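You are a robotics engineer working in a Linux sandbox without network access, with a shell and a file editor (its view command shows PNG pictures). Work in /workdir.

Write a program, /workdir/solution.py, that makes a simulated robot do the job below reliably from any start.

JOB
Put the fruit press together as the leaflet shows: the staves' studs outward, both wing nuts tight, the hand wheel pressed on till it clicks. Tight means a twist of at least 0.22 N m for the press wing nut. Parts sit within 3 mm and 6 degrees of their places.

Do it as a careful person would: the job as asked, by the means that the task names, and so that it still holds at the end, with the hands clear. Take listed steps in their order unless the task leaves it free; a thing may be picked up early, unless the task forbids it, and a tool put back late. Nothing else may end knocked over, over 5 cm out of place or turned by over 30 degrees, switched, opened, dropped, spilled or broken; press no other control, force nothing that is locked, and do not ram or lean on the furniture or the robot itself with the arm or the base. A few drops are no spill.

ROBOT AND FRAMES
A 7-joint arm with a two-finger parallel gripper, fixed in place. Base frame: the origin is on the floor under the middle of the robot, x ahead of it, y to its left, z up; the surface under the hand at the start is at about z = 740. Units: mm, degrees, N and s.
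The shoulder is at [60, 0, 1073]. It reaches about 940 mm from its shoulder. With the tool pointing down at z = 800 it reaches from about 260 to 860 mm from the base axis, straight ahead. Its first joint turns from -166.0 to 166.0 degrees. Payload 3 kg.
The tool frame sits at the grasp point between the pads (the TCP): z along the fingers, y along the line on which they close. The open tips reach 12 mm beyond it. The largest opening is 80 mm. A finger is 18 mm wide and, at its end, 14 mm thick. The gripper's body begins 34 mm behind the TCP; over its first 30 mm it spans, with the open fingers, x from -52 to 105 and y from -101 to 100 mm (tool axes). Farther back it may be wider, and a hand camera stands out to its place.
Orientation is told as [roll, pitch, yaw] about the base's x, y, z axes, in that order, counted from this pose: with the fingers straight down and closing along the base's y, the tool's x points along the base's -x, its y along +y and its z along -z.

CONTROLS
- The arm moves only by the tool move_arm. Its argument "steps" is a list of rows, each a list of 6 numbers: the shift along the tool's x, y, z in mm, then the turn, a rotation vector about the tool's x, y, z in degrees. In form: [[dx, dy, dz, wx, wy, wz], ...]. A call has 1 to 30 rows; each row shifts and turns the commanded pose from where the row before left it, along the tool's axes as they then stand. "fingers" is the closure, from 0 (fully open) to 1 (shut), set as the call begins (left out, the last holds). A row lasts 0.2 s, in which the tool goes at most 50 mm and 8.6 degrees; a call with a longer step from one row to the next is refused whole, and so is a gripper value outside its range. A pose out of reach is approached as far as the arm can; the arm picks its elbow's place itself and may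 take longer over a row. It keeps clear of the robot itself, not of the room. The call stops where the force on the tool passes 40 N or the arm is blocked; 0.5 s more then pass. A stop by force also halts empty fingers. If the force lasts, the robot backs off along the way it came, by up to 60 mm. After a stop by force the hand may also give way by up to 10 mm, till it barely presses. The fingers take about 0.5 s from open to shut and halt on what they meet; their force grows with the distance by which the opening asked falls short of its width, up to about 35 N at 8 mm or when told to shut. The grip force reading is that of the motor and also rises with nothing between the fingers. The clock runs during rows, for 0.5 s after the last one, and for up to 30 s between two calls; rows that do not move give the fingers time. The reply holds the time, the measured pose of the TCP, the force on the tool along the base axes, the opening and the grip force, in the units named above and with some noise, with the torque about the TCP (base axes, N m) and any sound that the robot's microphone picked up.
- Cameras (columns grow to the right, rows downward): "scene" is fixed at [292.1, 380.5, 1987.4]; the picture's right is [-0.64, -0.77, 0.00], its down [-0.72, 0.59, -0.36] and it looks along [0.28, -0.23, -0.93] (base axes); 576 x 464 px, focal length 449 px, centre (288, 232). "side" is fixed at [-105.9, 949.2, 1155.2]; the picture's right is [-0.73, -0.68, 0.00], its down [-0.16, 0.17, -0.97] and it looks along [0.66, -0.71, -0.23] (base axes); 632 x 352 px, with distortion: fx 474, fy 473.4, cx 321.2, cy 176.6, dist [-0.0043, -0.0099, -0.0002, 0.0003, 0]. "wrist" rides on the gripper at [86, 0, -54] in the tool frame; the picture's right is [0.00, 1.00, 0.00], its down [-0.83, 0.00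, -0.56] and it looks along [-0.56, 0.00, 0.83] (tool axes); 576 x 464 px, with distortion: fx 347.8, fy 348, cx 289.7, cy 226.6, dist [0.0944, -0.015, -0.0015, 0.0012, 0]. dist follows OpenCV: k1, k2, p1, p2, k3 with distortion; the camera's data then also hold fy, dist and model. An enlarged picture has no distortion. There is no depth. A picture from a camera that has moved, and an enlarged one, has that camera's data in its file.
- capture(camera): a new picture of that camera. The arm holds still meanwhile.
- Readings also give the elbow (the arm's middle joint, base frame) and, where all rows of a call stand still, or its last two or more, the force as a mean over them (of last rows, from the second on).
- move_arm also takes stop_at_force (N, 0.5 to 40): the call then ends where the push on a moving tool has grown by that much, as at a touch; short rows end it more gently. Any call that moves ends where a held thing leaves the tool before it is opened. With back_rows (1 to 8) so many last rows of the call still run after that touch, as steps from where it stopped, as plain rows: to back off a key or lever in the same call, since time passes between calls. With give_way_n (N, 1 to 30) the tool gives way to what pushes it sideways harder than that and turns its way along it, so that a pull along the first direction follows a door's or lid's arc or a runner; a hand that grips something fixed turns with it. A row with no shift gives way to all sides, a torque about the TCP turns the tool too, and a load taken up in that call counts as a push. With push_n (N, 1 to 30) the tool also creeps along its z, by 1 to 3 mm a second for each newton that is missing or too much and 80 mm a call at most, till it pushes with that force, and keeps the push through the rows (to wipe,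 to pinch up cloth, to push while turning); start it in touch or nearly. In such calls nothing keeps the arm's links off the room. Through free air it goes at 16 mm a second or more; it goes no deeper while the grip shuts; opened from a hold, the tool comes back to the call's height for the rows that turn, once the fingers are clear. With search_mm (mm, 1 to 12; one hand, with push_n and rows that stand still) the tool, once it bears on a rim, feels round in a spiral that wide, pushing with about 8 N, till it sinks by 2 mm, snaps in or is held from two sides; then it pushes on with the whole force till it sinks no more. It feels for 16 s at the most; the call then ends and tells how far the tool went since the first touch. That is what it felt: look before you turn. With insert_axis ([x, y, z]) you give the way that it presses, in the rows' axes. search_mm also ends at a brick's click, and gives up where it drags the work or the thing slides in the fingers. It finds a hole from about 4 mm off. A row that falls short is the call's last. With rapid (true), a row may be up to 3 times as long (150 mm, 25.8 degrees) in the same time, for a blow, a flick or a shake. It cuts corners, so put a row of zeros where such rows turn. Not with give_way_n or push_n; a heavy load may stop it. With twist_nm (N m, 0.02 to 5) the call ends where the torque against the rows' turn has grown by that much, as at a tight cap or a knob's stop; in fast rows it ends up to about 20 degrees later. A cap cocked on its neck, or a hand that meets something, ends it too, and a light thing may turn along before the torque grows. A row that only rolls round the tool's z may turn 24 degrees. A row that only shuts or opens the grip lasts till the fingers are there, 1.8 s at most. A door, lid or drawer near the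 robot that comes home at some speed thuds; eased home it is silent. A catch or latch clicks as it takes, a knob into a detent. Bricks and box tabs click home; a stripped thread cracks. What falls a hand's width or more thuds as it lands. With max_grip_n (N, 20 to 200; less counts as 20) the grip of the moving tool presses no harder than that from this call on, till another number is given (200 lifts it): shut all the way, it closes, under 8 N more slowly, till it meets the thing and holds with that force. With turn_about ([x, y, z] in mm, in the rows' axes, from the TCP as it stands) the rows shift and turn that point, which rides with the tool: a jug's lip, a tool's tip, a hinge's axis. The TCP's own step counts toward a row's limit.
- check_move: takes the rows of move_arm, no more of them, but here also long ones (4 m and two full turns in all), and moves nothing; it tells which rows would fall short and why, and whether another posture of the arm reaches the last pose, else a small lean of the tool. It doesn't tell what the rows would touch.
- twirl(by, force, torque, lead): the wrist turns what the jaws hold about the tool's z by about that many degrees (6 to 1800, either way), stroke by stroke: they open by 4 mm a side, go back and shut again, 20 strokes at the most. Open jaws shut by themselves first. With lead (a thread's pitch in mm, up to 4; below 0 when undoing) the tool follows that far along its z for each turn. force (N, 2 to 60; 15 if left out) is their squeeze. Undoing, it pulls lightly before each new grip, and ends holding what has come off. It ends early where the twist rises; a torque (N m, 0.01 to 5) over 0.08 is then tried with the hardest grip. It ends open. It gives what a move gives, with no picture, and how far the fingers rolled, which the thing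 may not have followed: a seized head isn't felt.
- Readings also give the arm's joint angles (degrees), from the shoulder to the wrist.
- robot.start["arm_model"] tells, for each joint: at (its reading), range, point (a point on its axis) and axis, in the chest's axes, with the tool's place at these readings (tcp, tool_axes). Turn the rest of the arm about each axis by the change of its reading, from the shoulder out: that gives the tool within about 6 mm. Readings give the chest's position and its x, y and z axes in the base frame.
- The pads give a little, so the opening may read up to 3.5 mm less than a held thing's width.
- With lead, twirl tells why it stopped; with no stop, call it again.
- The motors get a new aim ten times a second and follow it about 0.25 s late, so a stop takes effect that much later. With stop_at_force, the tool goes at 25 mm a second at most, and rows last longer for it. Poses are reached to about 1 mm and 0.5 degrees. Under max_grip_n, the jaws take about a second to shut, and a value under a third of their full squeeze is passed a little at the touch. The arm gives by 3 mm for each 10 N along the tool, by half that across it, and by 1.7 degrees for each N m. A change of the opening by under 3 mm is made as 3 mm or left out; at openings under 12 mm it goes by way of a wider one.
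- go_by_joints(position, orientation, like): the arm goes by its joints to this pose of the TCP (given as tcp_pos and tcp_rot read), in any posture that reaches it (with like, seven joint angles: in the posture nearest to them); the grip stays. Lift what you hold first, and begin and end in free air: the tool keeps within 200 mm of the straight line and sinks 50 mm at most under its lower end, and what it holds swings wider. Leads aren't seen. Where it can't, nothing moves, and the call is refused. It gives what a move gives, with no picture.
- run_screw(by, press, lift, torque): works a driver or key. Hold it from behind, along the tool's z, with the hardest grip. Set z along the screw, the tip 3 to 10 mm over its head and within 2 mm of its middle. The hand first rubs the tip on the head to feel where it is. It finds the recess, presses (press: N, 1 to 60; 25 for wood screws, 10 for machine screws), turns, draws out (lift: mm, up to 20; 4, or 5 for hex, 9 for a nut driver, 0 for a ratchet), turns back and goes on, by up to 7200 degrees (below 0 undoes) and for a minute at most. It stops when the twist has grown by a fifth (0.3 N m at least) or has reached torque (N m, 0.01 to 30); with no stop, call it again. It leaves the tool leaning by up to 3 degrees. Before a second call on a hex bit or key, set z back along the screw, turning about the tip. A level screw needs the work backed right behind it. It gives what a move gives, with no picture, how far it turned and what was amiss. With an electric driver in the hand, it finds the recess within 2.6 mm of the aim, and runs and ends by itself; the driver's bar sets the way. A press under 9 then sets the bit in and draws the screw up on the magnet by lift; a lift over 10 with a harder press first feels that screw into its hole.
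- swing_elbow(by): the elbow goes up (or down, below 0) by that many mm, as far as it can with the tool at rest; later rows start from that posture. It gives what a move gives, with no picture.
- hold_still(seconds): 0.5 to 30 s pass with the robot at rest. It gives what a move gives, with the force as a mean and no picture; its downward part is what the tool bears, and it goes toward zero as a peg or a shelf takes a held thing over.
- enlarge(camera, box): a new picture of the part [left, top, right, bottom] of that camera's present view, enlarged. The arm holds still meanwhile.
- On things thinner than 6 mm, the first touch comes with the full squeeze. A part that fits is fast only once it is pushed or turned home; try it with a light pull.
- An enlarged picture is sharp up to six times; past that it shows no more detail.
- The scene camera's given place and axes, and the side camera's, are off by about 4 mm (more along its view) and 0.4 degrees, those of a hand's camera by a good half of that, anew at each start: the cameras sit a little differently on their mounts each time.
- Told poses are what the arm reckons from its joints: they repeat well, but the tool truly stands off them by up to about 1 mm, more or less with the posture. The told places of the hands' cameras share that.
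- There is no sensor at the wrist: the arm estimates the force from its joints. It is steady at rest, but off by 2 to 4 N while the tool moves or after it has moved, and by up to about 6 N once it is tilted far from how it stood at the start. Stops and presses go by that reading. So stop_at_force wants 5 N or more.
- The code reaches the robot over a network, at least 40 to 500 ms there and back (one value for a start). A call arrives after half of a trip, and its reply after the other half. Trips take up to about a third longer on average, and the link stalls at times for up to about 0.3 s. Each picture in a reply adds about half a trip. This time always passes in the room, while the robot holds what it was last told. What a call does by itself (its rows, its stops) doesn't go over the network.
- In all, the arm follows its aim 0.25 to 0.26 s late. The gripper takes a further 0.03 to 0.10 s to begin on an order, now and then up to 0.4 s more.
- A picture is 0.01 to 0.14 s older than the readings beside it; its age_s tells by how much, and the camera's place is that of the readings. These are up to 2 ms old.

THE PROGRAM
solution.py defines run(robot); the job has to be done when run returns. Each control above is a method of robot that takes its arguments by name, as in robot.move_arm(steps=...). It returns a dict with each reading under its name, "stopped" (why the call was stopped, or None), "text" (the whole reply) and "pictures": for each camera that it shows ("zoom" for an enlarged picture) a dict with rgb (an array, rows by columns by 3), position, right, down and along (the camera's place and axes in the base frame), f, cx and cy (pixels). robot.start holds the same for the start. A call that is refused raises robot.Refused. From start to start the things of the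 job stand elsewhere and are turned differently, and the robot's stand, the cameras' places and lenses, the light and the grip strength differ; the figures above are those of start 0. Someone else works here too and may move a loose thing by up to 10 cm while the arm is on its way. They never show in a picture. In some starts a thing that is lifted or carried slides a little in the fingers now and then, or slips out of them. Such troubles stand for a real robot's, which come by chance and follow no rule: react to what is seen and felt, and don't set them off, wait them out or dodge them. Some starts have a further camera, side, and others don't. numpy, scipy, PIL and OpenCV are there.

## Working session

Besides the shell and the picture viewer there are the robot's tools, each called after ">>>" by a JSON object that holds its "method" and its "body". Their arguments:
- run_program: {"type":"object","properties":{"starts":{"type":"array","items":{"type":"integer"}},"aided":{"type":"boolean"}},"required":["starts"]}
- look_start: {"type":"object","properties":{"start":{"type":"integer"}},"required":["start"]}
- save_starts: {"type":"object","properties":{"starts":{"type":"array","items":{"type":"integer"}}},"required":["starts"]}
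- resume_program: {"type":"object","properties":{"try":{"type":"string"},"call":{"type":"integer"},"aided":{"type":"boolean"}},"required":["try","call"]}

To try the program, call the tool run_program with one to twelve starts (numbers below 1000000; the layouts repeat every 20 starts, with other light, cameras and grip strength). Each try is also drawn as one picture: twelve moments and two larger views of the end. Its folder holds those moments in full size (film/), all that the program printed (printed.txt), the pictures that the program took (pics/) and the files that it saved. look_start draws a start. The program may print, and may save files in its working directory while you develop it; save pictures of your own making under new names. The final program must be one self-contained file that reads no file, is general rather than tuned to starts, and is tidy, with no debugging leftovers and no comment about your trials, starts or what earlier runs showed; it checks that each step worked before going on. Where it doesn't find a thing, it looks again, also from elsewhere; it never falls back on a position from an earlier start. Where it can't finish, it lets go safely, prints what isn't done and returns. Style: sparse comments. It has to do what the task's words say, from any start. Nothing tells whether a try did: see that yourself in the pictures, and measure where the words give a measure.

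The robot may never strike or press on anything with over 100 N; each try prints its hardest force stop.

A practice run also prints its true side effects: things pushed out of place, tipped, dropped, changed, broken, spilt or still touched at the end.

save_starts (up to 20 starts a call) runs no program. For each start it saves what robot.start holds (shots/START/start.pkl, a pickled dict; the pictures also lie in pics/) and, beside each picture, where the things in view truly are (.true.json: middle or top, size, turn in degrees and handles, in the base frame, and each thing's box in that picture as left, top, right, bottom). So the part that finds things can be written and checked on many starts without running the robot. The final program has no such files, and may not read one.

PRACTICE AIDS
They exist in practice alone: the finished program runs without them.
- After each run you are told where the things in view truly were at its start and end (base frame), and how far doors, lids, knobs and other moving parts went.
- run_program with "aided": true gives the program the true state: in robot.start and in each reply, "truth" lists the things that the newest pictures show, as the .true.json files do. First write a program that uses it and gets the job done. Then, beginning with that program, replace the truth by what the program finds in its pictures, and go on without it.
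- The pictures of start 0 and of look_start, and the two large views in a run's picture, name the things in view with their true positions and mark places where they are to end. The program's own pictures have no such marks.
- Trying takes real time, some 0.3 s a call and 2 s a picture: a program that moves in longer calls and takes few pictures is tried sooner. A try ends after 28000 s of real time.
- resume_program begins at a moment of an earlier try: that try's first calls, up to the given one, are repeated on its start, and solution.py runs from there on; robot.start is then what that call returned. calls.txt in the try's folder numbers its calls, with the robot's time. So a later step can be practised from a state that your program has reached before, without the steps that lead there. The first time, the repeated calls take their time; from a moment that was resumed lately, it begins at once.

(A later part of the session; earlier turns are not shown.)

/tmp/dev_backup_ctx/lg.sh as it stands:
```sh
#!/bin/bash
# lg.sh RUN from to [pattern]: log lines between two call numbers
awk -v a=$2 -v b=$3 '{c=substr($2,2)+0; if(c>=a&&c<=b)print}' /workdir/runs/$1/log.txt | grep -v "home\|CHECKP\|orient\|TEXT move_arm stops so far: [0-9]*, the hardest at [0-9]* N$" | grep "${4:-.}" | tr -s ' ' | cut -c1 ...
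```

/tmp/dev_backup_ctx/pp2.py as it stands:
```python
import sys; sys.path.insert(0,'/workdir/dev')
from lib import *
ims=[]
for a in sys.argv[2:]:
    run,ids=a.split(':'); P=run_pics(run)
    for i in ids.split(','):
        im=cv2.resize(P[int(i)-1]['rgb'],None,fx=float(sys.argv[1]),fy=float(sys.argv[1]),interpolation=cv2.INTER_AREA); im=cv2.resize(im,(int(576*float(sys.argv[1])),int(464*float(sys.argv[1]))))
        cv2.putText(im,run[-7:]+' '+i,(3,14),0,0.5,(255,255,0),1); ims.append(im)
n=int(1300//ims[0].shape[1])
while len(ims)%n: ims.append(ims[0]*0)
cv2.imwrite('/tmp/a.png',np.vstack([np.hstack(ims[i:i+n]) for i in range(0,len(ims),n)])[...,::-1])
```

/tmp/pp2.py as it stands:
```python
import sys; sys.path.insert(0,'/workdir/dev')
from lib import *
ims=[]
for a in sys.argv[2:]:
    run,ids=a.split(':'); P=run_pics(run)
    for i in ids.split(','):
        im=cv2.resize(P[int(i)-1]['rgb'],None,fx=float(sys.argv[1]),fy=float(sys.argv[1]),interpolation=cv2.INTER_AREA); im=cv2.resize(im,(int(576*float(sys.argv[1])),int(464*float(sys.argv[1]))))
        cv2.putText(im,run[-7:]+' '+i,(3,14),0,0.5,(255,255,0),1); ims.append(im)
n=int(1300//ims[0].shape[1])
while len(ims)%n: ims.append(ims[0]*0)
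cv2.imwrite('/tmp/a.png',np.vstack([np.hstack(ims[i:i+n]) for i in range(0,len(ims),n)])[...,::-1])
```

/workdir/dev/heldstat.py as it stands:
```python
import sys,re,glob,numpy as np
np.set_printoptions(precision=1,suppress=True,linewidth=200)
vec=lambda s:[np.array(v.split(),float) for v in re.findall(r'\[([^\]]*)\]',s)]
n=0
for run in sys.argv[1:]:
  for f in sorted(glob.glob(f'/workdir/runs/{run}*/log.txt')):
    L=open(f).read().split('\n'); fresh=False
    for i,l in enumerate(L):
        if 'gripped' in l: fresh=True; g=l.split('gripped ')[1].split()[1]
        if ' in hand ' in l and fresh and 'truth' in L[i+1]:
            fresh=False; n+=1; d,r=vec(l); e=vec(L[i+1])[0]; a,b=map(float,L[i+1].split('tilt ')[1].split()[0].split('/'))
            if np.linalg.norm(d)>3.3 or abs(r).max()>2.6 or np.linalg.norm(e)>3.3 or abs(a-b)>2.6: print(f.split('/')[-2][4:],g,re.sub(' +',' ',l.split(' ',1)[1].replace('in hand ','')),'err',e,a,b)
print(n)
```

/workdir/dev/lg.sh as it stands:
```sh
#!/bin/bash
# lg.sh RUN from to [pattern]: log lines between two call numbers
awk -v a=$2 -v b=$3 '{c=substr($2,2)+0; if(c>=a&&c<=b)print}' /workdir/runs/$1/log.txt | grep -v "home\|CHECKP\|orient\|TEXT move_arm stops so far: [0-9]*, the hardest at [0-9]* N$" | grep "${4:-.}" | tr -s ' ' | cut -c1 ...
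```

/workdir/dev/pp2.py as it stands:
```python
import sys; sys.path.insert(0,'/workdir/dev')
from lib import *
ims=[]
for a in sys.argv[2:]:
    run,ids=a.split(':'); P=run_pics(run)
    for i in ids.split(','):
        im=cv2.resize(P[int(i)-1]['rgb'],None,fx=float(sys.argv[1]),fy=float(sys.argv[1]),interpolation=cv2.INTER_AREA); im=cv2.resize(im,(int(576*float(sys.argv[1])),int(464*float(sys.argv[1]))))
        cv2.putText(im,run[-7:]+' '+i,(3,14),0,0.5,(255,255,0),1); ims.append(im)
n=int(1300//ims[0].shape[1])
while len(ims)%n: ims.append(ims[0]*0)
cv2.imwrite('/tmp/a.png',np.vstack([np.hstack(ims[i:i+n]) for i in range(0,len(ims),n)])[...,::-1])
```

View /workdir/runs/036_start14/film.png

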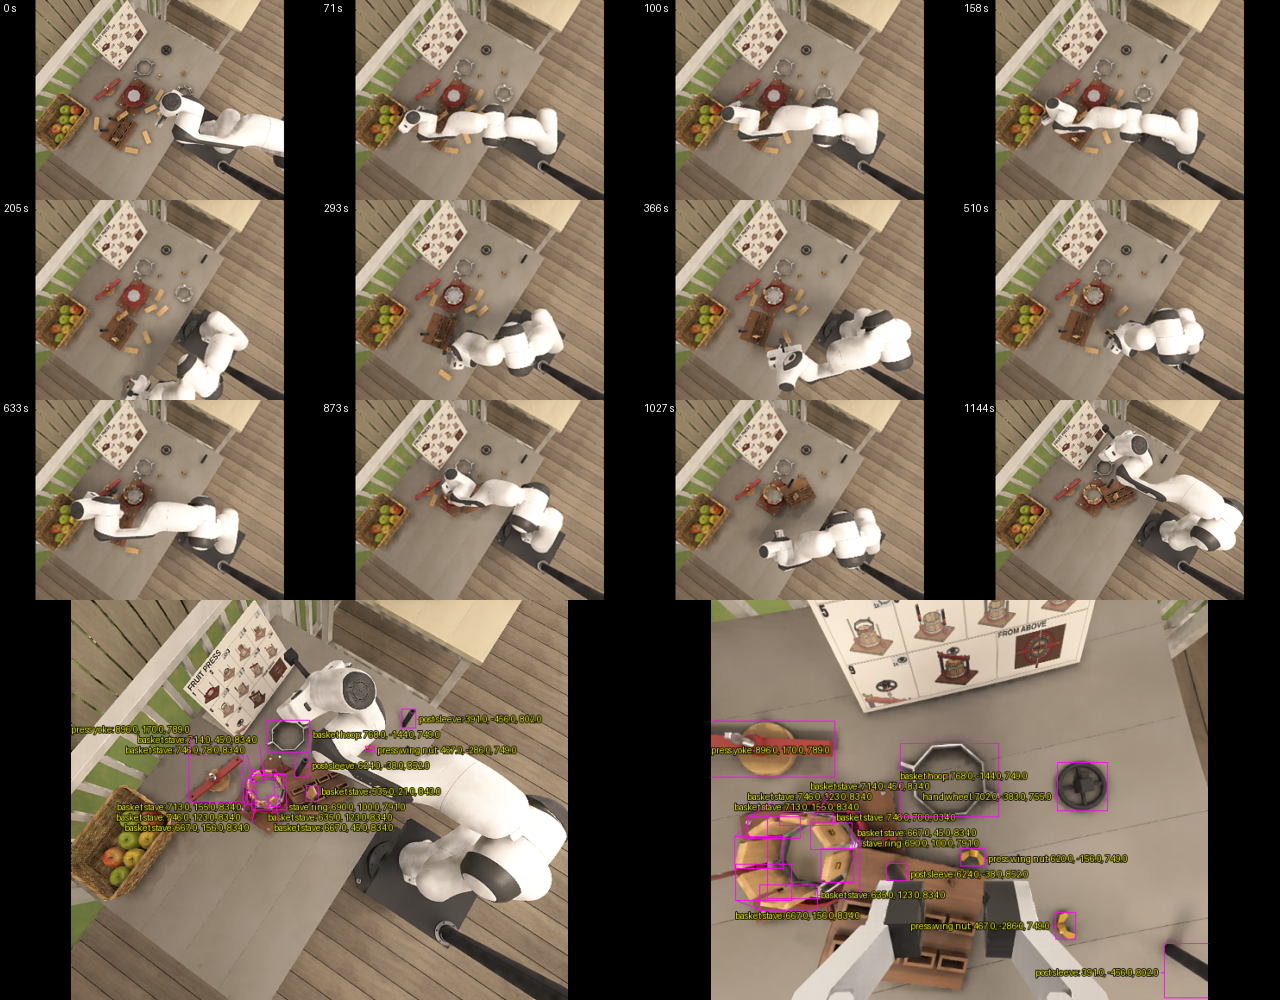

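View /workdir/runs/036_start12/film.png

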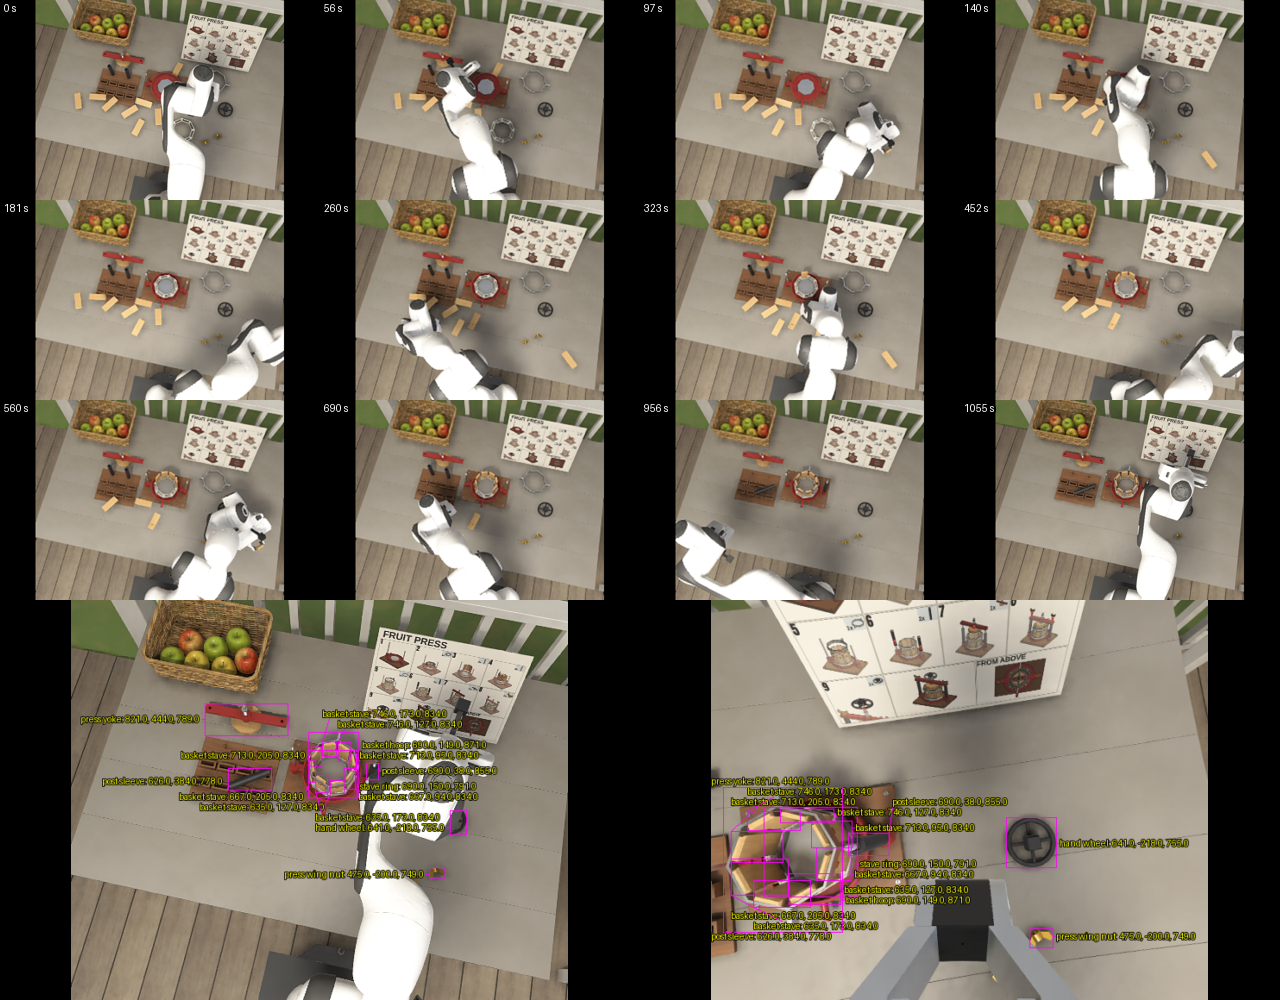

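```bash
cd /workdir; N=60 W=170 dev/lg.sh 036_start14 114 133; N=30 W=170 dev/lg.sh 036_start14 367 388;  python3 dev/pp2.py 0.7 036_start14:29,30,31,82,83,84
```

```text
254 c114 p26 refit stave 0.20 [3.5 0.6 0.1] 1.32
254 c114 p26 LOST stave [365.6 619.6 790. ]
264 c120 p29 refit stave 0.80 [ 0. -0.3 0.8] 1.05
264 c120 p29 truth stave err [ 0.3 -0.3 0.9] tilt 0.6/0 yaw 0.0
264 c120 p29 MOVE stave [610.3 438.7 799.9] cost 3.2 w 9 G [ 2.4 0. 93.9] [ 0.3 0. -0.9] z [-0.3 0. -0.9] -> [743.3 121.2 784. ] [ 0. -0. 1.]
269 c123 p30 refit stave 0.76 [-0.1 -0.7 0.7] 2.85
269 c123 p30 truth stave err [ 0.2 -0.7 0.9] tilt 0.2/0 yaw 0.1
273 c125 p30 down [-0.2 -0.2 -0.1] [-0.4 -0.4 0.7] False
274 c126 p30 gripped 8.20 9 47.30 [-0.8 -0.3 1. ]
278 c128 p30 TEXT move_arm heard: thud, thud / stopped in row 13: the held thing left the tool; the commanded pose is now the measured one
278 c128 p30 BLOCKED a part slipped
278 c128 p30 SLIP stave [ 699. 289.5 1037.6]
278 c128 p30 LOST stave [708.2 296.1 760. ]
668 c367 p81 refit stave 0.78 [-1. 0.9 1.9] 0.76
668 c367 p81 truth stave err [0.5 3.5 4. ] tilt 1.1/1 yaw 179.8
668 c367 p81 MOVE stave [618.5 424.5 803. ] cost 5.3 w 9 G [ 0. 0. 91.5] [ 0. 0. -1.] z [ 0. 0. -1.] -> [668.5 46.5 784. ] [ 0. -0. 1.]
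671 c370 p82 refit stave 0.73 [-0.4 0.9 -2.3] 0.57
671 c370 p82 truth stave err [1.8 0.4 3.4] tilt 1.2/1 yaw -0.6
671 c370 p82 replan
671 c370 p82 truth stave err [1.8 0.4 3.4] tilt 1.2/1 yaw -0.6
671 c370 p82 MOVE stave [619.8 421.4 802.4] cost 3.2 w 9 G [ 0. 0. 91.5] [ 0. 0. -1.] z [ 0. 0. -1.] -> [668.5 46.5 784. ] [ 0. -0. 1.]
679 c373 p83 refit stave 0.82 [-2.1 -1.7 -1.8] 0.09
679 c373 p83 truth stave err [ 0.8 -0.4 1.7] tilt 1.2/1 yaw -0.4
682 c375 p83 down [0.3 0. 0.4] [ 2.1 -0.7 1.4] False
684 c376 p83 gripped 8.20 9 46.90 [ 2.5 -1. 1.8]
691 c379 p83 TEXT move_arm stopped in row 4: the force on the tool passed its limit at 45 N (the readings are from after the stop); the commanded pose is now the measured
691 c379 p83 MET [ 672.1 53.2 1046.8] [668.5 46.5 903.5] [ 18. 11.9 -13.2 107.6 0.2 59. 27.7] [ 4.4 10.5 -0. 104. 0. 65.5 26.9]
693 c380 p83 BLOCKED the arm didn't get there
693 c380 p83 PUT AWAY stave
696 c382 p84 in hand stave 0.53 [-0.6 -0.3 1.5] [-0.1 -6.4 -0.8] 45 43 44 42 40 53
696 c382 p84 truth stave err [-1.7 -0.2 2.8] tilt 6.0/10 yaw 0.9
699 c385 p84 lower 9.66 [ 0.5 -0.8 -1.1] True
701 c387 p84 MOVE stave [423.9 271.1 790. ] cost 1.9 w 9 G [ 0. 0. 91.5] [ 0. 0. -1.] z [ 0. 0. -1.] -> [668.5 46.5 784. ] [ 0. -0. 1.]
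```

View /tmp/a.png

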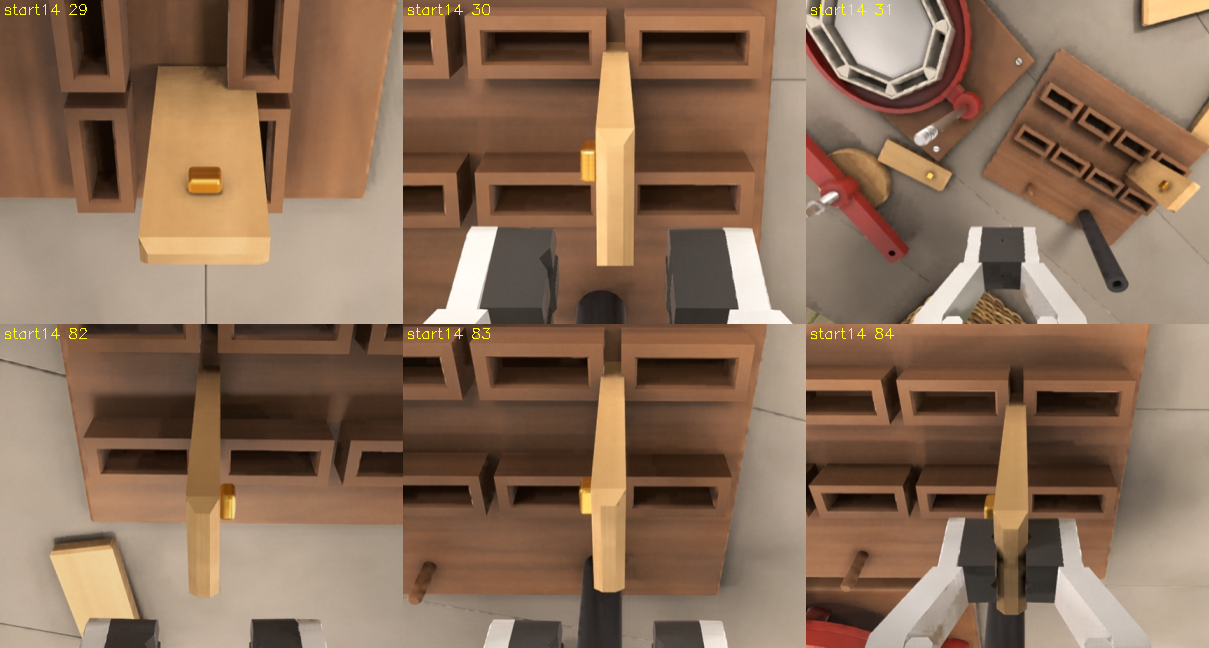

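```bash
cd /workdir; for s in 11 12 13 15 16 17 18 19; do f=runs/036_start$s/log.txt; echo "== $s moves $(grep -c MOVE $f) drags $(grep -c DRAG $f) replan $(grep -c replan $f) searched $(grep -c searched $f) target $(grep -c target $f) $(grep END $f | cut -d' ' -f4-)"; grep -E "SLIP|LOST|PUT|centre|MET|REFUSED" $f | tr -s ' ' | cut -c1-90; done; python3 dev/heldstat.py 036 | cut -c1-170
```

```text
== 11 moves 30 drags 2 replan 0 searched 0 target 16 END 3314.27 cpu 143.83 MB 196
139 c54 p16 LOST stave [582.8 193.7 763.5]
716 c401 p76 REFUSED jump
781 c446 p84 centre 0.79 0.67 [ 0.9 -0.1 0. ] [-2. 0.9 -0.4]
== 12 moves 29 drags 1 replan 2 searched 0 target 11 END 2747.64 cpu 164.15 MB 334
138 c52 p16 LOST stave [492.8 209.9 748. ]
183 c78 p23 LOST stave [ 416.5 -356.1 790. ]
208 c93 p27 SLIP stave [513.8 160.2 923.8]
208 c93 p27 LOST stave [547.4 169.1 760. ]
449 c236 p55 LOST stave [ 391.5 -381.8 790. ]
516 c278 p64 LOST stave [509.7 326.4 751.5]
523 c284 p67 LOST stave [508.5 326.2 752.5]
531 c290 p70 LOST stave [508.7 326.2 753.1]
823 c483 p106 centre 0.80 0.66 [-0.4 0.9 0. ] [-1.3 -1. -0.1]
882 c518 p113 SLIP sleeve [ 712.5 299.3 1120.8]
882 c518 p113 LOST sleeve [708.3 300.4 760. ]
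== 13 moves 38 drags 7 replan 3 searched 0 target 16 END 4013.86 cpu 318.63 MB 402
308 c129 p29 LOST stave [836.3 -11.8 741.6]
352 c145 p33 LOST stave [857.6 26.9 740.7]
397 c160 p37 LOST stave [835.8 1.6 741.4]
443 c176 p41 LOST stave [823.8 20.7 742.4]
488 c191 p45 LOST stave [836.1 12. 740.6]
737 c338 p71 LOST stave [ -44.4 -598.6 790. ]
896 c436 p89 LOST stave [ 273.1 -458. 790. ]
920 c450 p93 REFUSED jump
1048 c533 p107 LOST stave [ 274.9 -460.7 790.8]
1108 c577 p117 centre 0.84 0.61 [-0.1 -0.3 0. ] [-0.3 1.4 -0.2]
== 15 moves 37 drags 1 replan 3 searched 0 target 16 END 3525.54 cpu 161.96 MB 211
286 c146 p32 LOST stave [454.8 197.6 750.7]
295 c152 p35 LOST stave [459.2 523.7 751.7]
305 c158 p38 LOST stave [458.6 523.8 752.4]
345 c182 p44 LOST stave [365. 395. 790.]
448 c244 p57 LOST stave [439.8 145.4 790. ]
538 c302 p69 LOST stave [402. 124.2 753.8]
621 c353 p79 REFUSED jump
862 c514 p107 centre 0.71 0.71 [-0.3 -0.7 0. ] [-0.2 0.5 -0.3]
== 16 moves 30 drags 1 replan 1 searched 3 target 24 END 3724.01 cpu 120.56 MB 204
625 c322 p63 REFUSED jump
763 c399 p76 centre 0.70 0.71 [-1. -0.5 0. ] [ 0. 0.4 -0.2]
== 17 moves 36 drags 2 replan 1 searched 0 target 16 END 3885.95 cpu 178.58 MB 219
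195 c72 p22 SLIP stave [ 583.5 -458.4 959.9]
195 c72 p22 LOST stave [ 589.7 -452.4 760. ]
227 c88 p26 SLIP sleeve [446.4 581.1 950.8]
227 c88 p26 LOST sleeve [446.6 581.3 760. ]
474 c209 p47 SLIP stave [456.1 500.3 888.3]
474 c209 p47 LOST stave [467.6 508.3 760. ]
839 c409 p83 SLIP stave [444.1 401.4 859.5]
839 c409 p83 LOST stave [440.6 398.1 760. ]
996 c506 p101 centre 0.69 0.70 [-0.6 0.3 0. ] [ 0.2 -1. -0.4]
== 18 moves 32 drags 2 replan 0 searched 0 target 19 END 3407.75 cpu 155.90 MB 303
273 c121 p26 LOST stave [469.4 53. 747.1]
766 c436 p84 centre 0.68 0.68 [0.9 0. 0. ] [-1. -0.3 -0.2]
905 c524 p101 SLIP wing nut [ 399.5 -380.2 898. ]
905 c524 p101 LOST wing nut [ 399.3 -380.1 760. ]
== 19 moves 30 drags 4 replan 1 searched 0 target 16 END 3305.61 cpu 188.60 MB 461
216 c91 p22 LOST stave [518.5 352.9 744.8]
392 c172 p36 LOST stave [ 540.6 -180.1 790. ]
459 c217 p45 SLIP stave [390.2 216.6 860. ]
459 c217 p45 LOST stave [388.2 219.5 760. ]
765 c429 p84 centre 0.68 0.66 [-0.2 0.2 0. ] [ 0.1 -0.1 -0.2]
1080 c663 p108 LOST wing nut [ 486.7 -258.5 752.4]
1267 c816 p116 SLIP hand wheel [ 686.6 -311.8 1033.3]
1267 c816 p116 LOST hand wheel [ 687.2 -309. 760. ]
start12 36 c36 p14 stave 0.39 [-5. 0. 0.9] [0. 5. 0.] 28 37 39 37 38 28 err [-1.5 -0.8 -1.8] 5.5 3.0
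start12 36 c114 p33 stave 0.49 [-3.5 -0. 2.7] [-0.5 1.3 -0.3] 38 46 49 40 23 18 err [-0.5 -2.5  1.2] 1.3 2.0
start12 36 c229 p54 stave 0.61 [ 0.3 -0.5 3.3] [0.7 1.3 0.3] 53 51 59 58 61 56 err [ 1.9 -0.6  1.6] 1.0 1.0
start12 36 c309 p75 stave 0.43 [-4.7 -0. 0.9] [-0.5 1.5 0.5] 34 40 43 39 41 41 err [-0.8  0.  -1.9] 1.9 1.0
start12 9 c439 p99 stave 0.58 [-1.1 -0.6 4. ] [ 0.5 1. -1.2] 57 56 58 42 51 58 err [-0.5 -0.   0.3] 0.9 1.0
start13 22 c609 p124 sleeve 0.76 [-2.3 -0.1 2.4] [0.1 1.4 0. ] 74 75 76 68 75 72 err [ 1.4 -0.4 -2.4] 1.6 1.0
start13 43 c650 p132 wing nut 0.70 [-0.2 -0.1 0.5] [ 0.1 -1.8 0. ] 69 54 49 68 68 3 63 70 err [ 0.9 -1.3  0.1] 20.4 23.0
start14 36 c85 p21 stave 0.78 [ 0.8 -0.4 0.5] [ 0.3 -0. 0.2] 78 78 44 43 42 77 err [ 2.  -0.   2.8] 0.7 1.0
start14 36 c263 p56 stave 0.80 [-3. -0.5 1.6] [0.8 1.1 0.5] 72 79 68 37 80 69 err [-1.5  0.3 -0.3] 90.8 91.0
start14 9 c382 p84 stave 0.53 [-0.6 -0.3 1.5] [-0.1 -6.4 -0.8] 45 43 44 42 40 53 err [-1.7 -0.2  2.8] 6.0 10.0
start15 36 c202 p50 stave 0.63 [-1. -0. 0.7] [-0.3 -0. 0.4] 63 59 58 41 60 56 err [-1.9  2.3  1.6] 0.5 1.0
start15 36 c237 p56 stave 0.29 [-1.2 0.1 1.1] [-0.3 -0. 0.3] 29 28 24 22 25 27 err [-2.2 -2.   1.7] 0.6 1.0
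start17 22 c107 p31 sleeve 0.56 [-2.6 -0.1 3.3] [ 0.1 -0.3 -0.2] 56 53 56 41 47 55 err [ 1.7 -1.6 -0.8] 0.6 179.0
start17 22 c518 p104 sleeve 0.82 [-1.1 -0.3 0.5] [-0.1 0. 0.1] 82 77 67 67 77 78 err [-0.1  0.4  0.1] 0.3 180.0
start18 36 c108 p25 stave 0.78 [-2.7 -0.7 2.9] [ 0.2 0.5 -0.3] 52 61 78 40 37 77 err [-1.7 -1.   1.2] 0.2 0.0
start18 9 c186 p40 stave 0.58 [-0.8 -0.5 4.5] [ 0.2 2.4 -1.1] 58 54 58 46 53 55 err [0.3 0.7 0.1] 2.7 2.0
start18 9 c290 p58 stave 0.85 [ 0.3 -0.4 4.5] [ 0. 0.4 -1.1] 85 84 85 77 82 82 err [ 0.7 -0.6 -0.3] 0.1 1.0
start18 36 c311 p62 stave 0.78 [-5.7 -0.7 3.7] [ 0.4 -0.1 -0.2] 47 56 76 78 49 72 err [-1.4 -1.4  1. ] 0.3 0.0
start18 36 c345 p68 stave 0.68 [-2.1 -0.3 -0.6] [0.6 3.4 0.3] 49 65 44 34 68 52 err [-0.1 -0.2 -0.7] 93.2 91.0
start18 36 c394 p77 stave 0.73 [ 0.3 -0.6 2.2] [ 0.2 -3.9 -0.1] 58 57 73 48 73 62 err [-0.8  0.8  1.4] 4.1 4.0
start18 43 c680 p110 wing nut 0.66 [-1.4 -0.5 0.5] [ 1.2 4.7 -0.1] 61 48 44 65 63 48 66 54 err [-0.7 -1.3 -0.6] 85.5 86.0
start19 36 c65 p20 stave 0.34 [0.3 0.1 4. ] [-0.2 -2.8 0. ] 22 29 33 30 34 30 err [1.7 7.2 0.4] 2.5 0.0
start19 9 c488 p96 yoke 0.75 [-2.9 -0. 2.4] [ 0.2 -0.6 0. ] 68 66 73 72 68 75 err [ 0.8  0.5 -0.3] 1.0 1.0
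start19 43 c657 p107 wing nut 0.60 [-0.8 -0.2 0.4] [ 0.4 -1.9 -0.2] 59 46 50 59 60 1 54 59 err [ 1.4  1.6 -0.4] 20.4 23.0
234
```

```bash
cd /workdir; cat dev/aimstat.py; python3 dev/aimstat.py 036 | tail -30; cat dev/lib.py; cat dev/p2_shape.py
```

```text
import sys,re,glob,numpy as np,collections
np.set_printoptions(precision=1,suppress=True,linewidth=200)
vec=lambda s:[np.array(v.split(),float) for v in re.findall(r'\[([^\]]*)\]',s)]
R=collections.defaultdict(list)
for run in sys.argv[1:]:
  for f in sorted(glob.glob(f'/workdir/runs/{run}*/log.txt')):
    L=open(f).read().split('\n'); eb=None
    for i,l in enumerate(L):
        if ' press 0.' in l and 'target' not in l and eb is None:
            b=vec(l)[0]; eb=b-np.array([690,round(b[1]/50)*50,740])
        if ' target ' in l and 'truth' in L[i-1]:
            kind=L[i-1].split('truth ')[1].split(' err')[0]; eh=vec(L[i-1])[0]; s=vec(l)[0]; q=float(l.split(' target ')[1].split()[1])
            R[kind].append((f.split('/')[-2],q,(eb+s-eh),(eb-eh),s))
for k,v in R.items():
    a=np.array([x[2] for x in v]); b=np.array([x[3] for x in v])
    print(k,len(v),'with ref rms',np.sqrt((a**2).mean(0)),'mean',a.mean(0),'| without',np.sqrt((b**2).mean(0)),'mean',b.mean(0),'| half',np.sqrt((((a+b)/2)**2).mean(0)))
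    if k in('hoop','yoke'):
        for x in v[:14]: print('   ',x[0][4:],x[1],x[2],x[3])
ring 8 with ref rms [46.2  6.1  0.4] mean [-16.5  -2.1  -0. ] | without [46.   6.2  0.4] mean [-15.7  -2.4  -0.1] | half [46.1  6.1  0.4]
stave 71 with ref rms [44.   5.9  0.7] mean [-14.7  -1.9  -0.3] | without [43.7  6.   0.7] mean [-14.2  -2.2  -0.3] | half [43.9  5.9  0.7]
hoop 7 with ref rms [49.7  6.2  1.6] mean [-18.7  -2.3   1.3] | without [49.4  6.7  1.4] mean [-17.9  -2.5   1.1] | half [49.6  6.5  1.5]
    start11 0.59 [0.1 0.1 2.6] [ 0.5 -0.4  2.4]
    start12 0.63 [ 0.4 -0.3 -0.1] [0.8 0.3 0. ]
    start13 0.59 [-131.6  -16.5    0. ] [-130.6  -17.6   -0.2]
    start15 0.64 [0.  0.2 1.5] [1.5 0.1 0.9]
    start16 0.67 [ 0.6 -0.2  1.3] [ 2.8 -0.1  1. ]
    start18 0.68 [-0.7  0.4  1.7] [-0.8  1.   1.5]
    start19 0.59 [-0.  -0.1  2.3] [ 0.8 -0.9  1.9]
sleeve 15 with ref rms [48.   6.4  1.1] mean [-17.8  -2.4   0.9] | without [47.8  6.5  1.1] mean [-17.3  -2.8   0.9] | half [47.9  6.5  1.1]
yoke 9 with ref rms [43.8  5.9  0.5] mean [-14.6  -2.2  -0. ] | without [43.8  5.7  0.5] mean [-14.5  -2.    0.1] | half [43.8  5.8  0.5]
    start11 0.3 [-0.2 -0.4 -0.9] [-0.4 -0.4 -0.9]
    start13 0.53 [-131.4  -17.6    0. ] [-131.5  -17.1    0.1]
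    start15 0.63 [ 0.5 -0.2 -0.6] [-0.2  0.2 -0.5]
    start16 0.66 [ 0.4 -0.5  0.3] [ 1.1 -0.5  0.6]
    start16 0.64 [0.  0.3 0.2] [0.8 0.2 0.4]
    start16 0.64 [0.9 0.1 0.6] [1.6 0.1 0.9]
    start17 0.65 [-0.7 -0.2  0.1] [-1.   0.4  0.2]
    start18 0.61 [-0.4 -0.5 -0.4] [-0.8 -0.1 -0.3]
    start19 0.52 [-0.2 -0.8  0.5] [-0.5 -1.2  0.3]
wing nut 23 with ref rms [38.5  5.1  0.5] mean [-10.9  -1.5   0.1] | without [38.3  5.2  0.5] mean [-10.8  -1.5   0.3] | half [38.4  5.1  0.5]
hand wheel 7 with ref rms [49.7  6.6  0.6] mean [-18.8  -2.5   0.4] | without [49.5  7.   0.6] mean [-18.6  -2.6   0.6] | half [49.6  6.8  0.6]
import sys,time; sys.path.insert(0,'/workdir/dev')
from util import *
def say(*a): pass
def check(*a): pass
def keep(*a): pass
class Dev: off=np.zeros(3)
PARTS=['p1_geom','p2_shape','p2_parts','p3_arm','p4_view','p5_world','p6_plan','p7_job']
for _n in PARTS:
    _f=f'/workdir/dev/{_n}.py'
    if os.path.exists(_f): exec(compile(open(_f).read(),_f,'exec'))
np.set_printoptions(precision=2,suppress=True,linewidth=170)
STARTS=[0,2,5,8,9,10,11,13,14,16,18,19]
def data(s): return pickle.load(open(f'/workdir/runs/008_start{s}/data.pkl','rb'))
def draw(view,items,k=1,col=(0,255,0),img=None):
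    img=np.ascontiguousarray(np.clip(view.rgb,0,255).astype(np.uint8)) if img is None else img
    if k!=1: img=cv2.resize(img,None,fx=k,fy=k,interpolation=cv2.INTER_CUBIC)
    for sh,T in items:
        uv=view.outline(sh,T,[(a,b) for a,b in items if b is not T])[1]
        for u in (uv+.5)*k-.5: cv2.circle(img,tuple(int(round(c*16)) for c in u),10,col,-1,cv2.LINE_AA,4)
    return img
def reading(T,opening=80):
    return dict(tcp_pos=T[:3,3],tcp_rot=Rotation.from_matrix(T[:3,:3]@DOWN).as_euler('xyz',degrees=True),opening=opening)
def survey_views(d):
    cam=Camera(d['start']); V=[View(cam,80,p) for T,p in d['shots']]; cam.table=table_shade([v.rgb for v in V]); return cam,V
KS={k.name:k for k in LOOSE+[press,rack,leaflet,basket]}
class FakeRobot:
    def __init__(s,start): s.start=start
def offline(s):
    out=pickle.load(open('/tmp/worlds2.pkl','rb')); d=data(s)
    W=World(740.); W.things=[Thing(KS[n],T) for n,T in out[s][1]]
    W.bounds=ConvexHull([t.centre[:2] for t in W.things]).equations
    return W,Arm(FakeRobot(d['start']))
import json,glob
def run_pics(run):
    out=[]
    for f in sorted(glob.glob(f'/workdir/runs/{run}/pics/*.json'),key=lambda f:int(os.path.basename(f).split('_')[0])):
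        if os.path.basename(f).startswith('000') or 'true' in f: continue
        p=json.load(open(f)); p['rgb']=cv2.imread(f[:-5]+'.png')[...,::-1].copy(); out.append(p)
    return out
def run_start(run):
    c=glob.glob(f'/workdir/runs/{run}/ck*.pkl')
    return pickle.load(open(c[0],'rb'))['start'] if c else pickle.load(open('/workdir/shots/%d/start.pkl'%(int(run.split('start')[1])%20),'rb'))
def run_world(run,call=10**6):
    c=max([int(f.split('ck')[-1][:-4]) for f in glob.glob(f'/workdir/runs/{run}/ck*.pkl') if int(f.split('ck')[-1][:-4])<=call])
    st=pickle.load(open(f'/workdir/runs/{run}/ck{c}.pkl','rb')); W=World(740.)
    for n,T,placed in st['things']: W.things.append(Thing(KS[n],T)); W.things[-1].placed=placed
    cam=Camera(st['start']); cam.error,cam.table=st['error'],st['table']; arm=Arm(FakeRobot(st['start']))
    if 'q' in st: arm.q,arm.pose=st['q'],st['pose']
    return W,arm,cam


# ---------------------------------------------------------------- shapes

def block(x, y, z):
    """Corners of a box; a single number is a half width."""
    spans = [(-s, s) if np.isscalar(s) else s for s in (x, y, z)]
    return np.array(list(itertools.product(*spans)), float)


def circle(r, z, n=24, at=(0, 0)):
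    a = np.arange(n) * 2 * np.pi / n
    return np.column_stack([at[0] + r * np.cos(a), at[1] + r * np.sin(a), np.full(n, float(z))])


def lathe(profile, n=24, at=(0, 0)):
    return np.vstack([circle(r, z, n, at) for r, z in profile])


def stack(profile):
    """Corners of a box with bevels, from (half x, half y, z) levels."""
    return np.vstack([block(x, y, (z,)) for x, y, z in profile])


def around(corners, n):
    return [corners @ rot(Z * 360 * k / n).T for k in range(n)]


def wall(profile, n=8):
    """The n straight pieces of a closed wall with a (distance, z) profile and a corner on x."""
    half = np.pi / n
    piece = np.array([(a, s * a * np.tan(half), z) for a, z in profile for s in (-1, 1)])
    return around(piece @ rot(Z * 180 / n).T, n)


def within(solids, points, depth=0.0):
    inside = np.zeros(len(points), bool)
    for solid in solids:
        inside |= solid.depth(points) > depth
    return inside


class Solid:
    def __init__(self, corners):
        self.corners = np.array(corners, float)
        self.mesh = ConvexHull(self.corners)
        self.planes = self.mesh.equations[np.unique(self.mesh.equations.round(4), axis=0, return_index=True)[1]]
        self.centre = (self.corners.min(0) + self.corners.max(0)) / 2
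        self.radius = norm(self.corners - self.centre).max()

    def depth(self, points):
        return -(points @ self.planes[:, :3].T + self.planes[:, 3]).max(-1)

    def bare_edges(self, step, others):
        """Points on the edges that the other solids leave bare, each with its tangent and its two faces' normals."""
        normals, rows = self.mesh.equations[:, :3], []
        for face, neighbours in enumerate(self.mesh.neighbors):
            for k, other in enumerate(neighbours):
                if face < other and normals[face] @ normals[other] < 0.9999:
                    a, b = self.corners[np.delete(self.mesh.simplices[face], k)]
                    n = max(1, round(norm(b - a) / step))
                    rows += [(a + (b - a) * (i + 0.5) / n, unit(b - a), normals[face], normals[other]) for i in range(n)]
        p, _, n1, n2 = np.array(rows).transpose(1, 0, 2)
        bend = (n1 * n2).sum(1)[:, None]
        in1, in2 = unit(n1 * bend - n2), unit(n2 * bend - n1)
        buried = within(others, p + 0.2 * (n1 + in1)) & within(others, p + 0.2 * (n2 + in2))
        for n, inward in ((n1, in1), (n2, in2)):
            buried |= within(others, p - 0.2 * inward - 0.07 * n) & ~within(others, p - 0.2 * inward + 0.07 * n)
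        return [row for row, hidden in zip(rows, buried) if not hidden]

    def skin(self, step):
        points = []
        for face in self.corners[self.mesh.simplices]:
            a, b, c = np.roll(face, -np.argmin(norm(np.roll(face, 1, 0) - np.roll(face, -1, 0))), 0)
            far = np.linspace(b, c, int(norm(c - b) / step) + 2)
            points.append(np.linspace(a, far, int(norm(far - a).max() / step) + 2).reshape(-1, 3))
        return np.vstack(points)

    def grazed(self, points, eye):
        ray = eye - points
        along = np.clip(((self.centre - points) * ray).sum(1) / (ray * ray).sum(1), 0, 1)
        return norm(points + along[:, None] * ray - self.centre) < self.radius

    def hides(self, points, eye):
        hidden = self.grazed(points, eye)
        if hidden.any():
            height = points[hidden] @ self.planes[:, :3].T + self.planes[:, 3] + 0.05
            rate = (eye - points[hidden]) @ self.planes[:, :3].T + 1e-9
            cut = -height / rate
            hidden[hidden] = np.where(rate < 0, cut, 0).max(1, initial=0) < np.minimum(np.where(rate > 0, cut, 1).min(1), 1)
        return hidden


class Shape:
    """A rigid body of convex solids, with points along its edges and along level circles (marks).

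    The solids have the colour named by tint, the plain ones have any other."""

    def __init__(self, solids, plain=(), marks=(), tint=None, step=3.0):
        self.tint = tint
        self.tinted = [Solid(s) for s in solids]
        self.solids = self.tinted + [Solid(s) for s in plain]
        corners = np.vstack([s.corners for s in self.solids])
        self.hull = Solid(corners[ConvexHull(corners).vertices])
        self.centre, self.radius = self.hull.centre, self.hull.radius
        rows = [row for solid in self.solids for row in solid.bare_edges(step, [s for s in self.solids if s is not solid])]
        for r, z, at, up in marks:
            rows += [(c, unit(np.cross(Z, c - (*at, z))), Z * up, Z * up) for c in circle(r, z, max(12, round(6.3 * r / step)), at)]
        self.points, self.tangents, self.n1, self.n2 = np.array(rows).transpose(1, 0, 2)
        bend = (self.n1 * self.n2).sum(1)
        self.sharp = (bend < 0.9) | (bend > 0.99999)
        self.coloured = within(self.tinted, self.points, -0.01) & (bend < 0.99999) & bool(tint)
        grain = max(4.0, step)
        skin = np.vstack([corners, self.points] + [s.skin(grain) for s in self.solids])
        self.cloud = skin[np.unique((skin / grain).round(), axis=0, return_index=True)[1]]
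        self.sparse = self.cloud[::1 + len(self.cloud) // 400]

    def hides(self, T, points, eye, solids=None):
        back = inv(T)
        points, eye = apply(back, points), apply(back, eye)
        hidden = np.zeros(len(points), bool)
        if self.hull.grazed(points, eye).any():
            for solid in solids or self.solids:
                hidden |= solid.hides(points, eye)
        return hidden

    def seen(self, T, eye):
        """Indices of the edge points that show from the eye."""
        ray = apply(inv(T), eye) - self.points
        f1, f2 = (ray * self.n1).sum(1) > 0, (ray * self.n2).sum(1) > 0
        index = np.flatnonzero((f1 ^ f2) | (f1 & f2 & self.sharp))
        return index[~self.hides(T, apply(T, self.points[index]), eye)]
```

```bash
cd /workdir; N=16 W=150 dev/lg.sh 036_start12 274 298 | grep -v "MOVE"; echo; N=14 W=150 dev/lg.sh 036_start15 140 165| grep -v MOVE; echo; N=34 W=150 dev/lg.sh 036_start13 112 200 "DRAG\|dragged\|LOST\|truth"; python3 dev/pp2.py 0.55 036_start12:64,67,70 036_start15:32,35,38 036_start13:29,33
```

```text
509 c275 p63 seated stave 0.80 [-0.1 -0.7 0.1] 0.05 1.0
509 c275 p63 truth stave err [ 0.1 -0.2 -0. ] tilt 0.0/0 yaw 1.6
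509 c275 p63 STEP stave 5
516 c278 p64 refit stave 0.35 [-0.9 -0.9 -0.1] 3.89
516 c278 p64 LOST stave [509.7 326.4 751.5]
523 c284 p67 refit stave 0.40 [ 0.3 -1. -1. ] 2.74
523 c284 p67 LOST stave [508.5 326.2 752.5]
531 c290 p70 refit stave 0.41 [ 0.2 -0.9 -1.6] 2.72
531 c290 p70 LOST stave [508.7 326.2 753.1]
538 c296 p73 refit stave 0.69 [ 0.4 -1.1 -2.7] 7.27
538 c296 p73 truth stave err [-0.8 -2.4 -0.2] tilt 87.8/87 yaw 0.4

279 c140 p30 lower 1.41 [1.5 1.4 3.3] False
279 c140 p30 IN stave [-0.8 -0. 0.2]
281 c143 p31 seated stave 0.60 [-0.8 0.6 -0.1] 0.24 1.0
281 c143 p31 truth stave err [ 0.2 0.3 -0. ] tilt 0.0/0 yaw -0.4
281 c143 p31 STEP stave 3
286 c146 p32 refit stave 0.34 [-0.9 -0.2 -1. ] 1.57
286 c146 p32 LOST stave [454.8 197.6 750.7]
295 c152 p35 refit stave 0.39 [-0.1 0.6 -0.8] 2.05
295 c152 p35 LOST stave [459.2 523.7 751.7]
305 c158 p38 refit stave 0.35 [ 0.1 -0.2 -2.1] 1.34
305 c158 p38 LOST stave [458.6 523.8 752.4]
314 c164 p41 refit stave 0.70 [-0. 0.4 -0.7] 1.10
314 c164 p41 truth stave err [-1.2 1.3 -0.4] tilt 86.1/86 yaw 0.3

259 c115 p28 truth stave err [ 1.2 -1.8 0.9] tilt 0.9/1 yaw 0.4
264 c119 p28 DRAG stave [ 934.2 -111.3 745.5] 0.0 to [835.2 -12.3 745.5] 0.00 [ 0.5 -0.3 -0.8] False
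303 c126 p28 dragged [-97.9 99.5 -3.9] [ 0.6 -1. -0.6]
308 c129 p29 LOST stave [836.3 -11.8 741.6]
318 c135 p32 DRAG stave [ 937.4 -110.2 745.7] -0.4 to [857.4 28.4 745.7] 0.00 [ 0.6 -0.3 -0.8] False
346 c142 p32 dragged [-79.8 137. -5. ] [ 0.5 -0.2 -1.4]
352 c145 p33 LOST stave [857.6 26.9 740.7]
362 c151 p36 DRAG stave [935.4 -95.2 745.6] -0.7 to [836.4 3.8 745.6] 0.00 [ 0.5 -0.2 -0.8] False
392 c157 p36 dragged [-99.5 96.7 -4.2] [0.1 0.5 0.1]
397 c160 p37 LOST stave [835.8 1.6 741.4]
407 c166 p40 DRAG stave [937.8 -93.3 745.8] -0.0 to [824.6 19.9 745.8] 0.00 [ 0.6 -0.3 -0.8] False
438 c173 p40 dragged [-113.9 113.9 -3.3] [ 2.5 -0.3 -1.2]
443 c176 p41 LOST stave [823.8 20.7 742.4]
453 c182 p44 DRAG stave [934.9 -86.4 745.7] -0.8 to [835.9 12.6 745.7] 0.00 [ 0.5 -0.2 -0.8] False
483 c188 p44 dragged [-98.8 98.4 -5.1] [ 0.9 -0.9 -1.2]
488 c191 p45 LOST stave [836.1 12. 740.6]
497 c197 p48 DRAG stave [929.2 -71.7 745.6] -1.1 to [790.6 8.3 745.6] 0.00 [ 0.6 -0. -0.8] False
```

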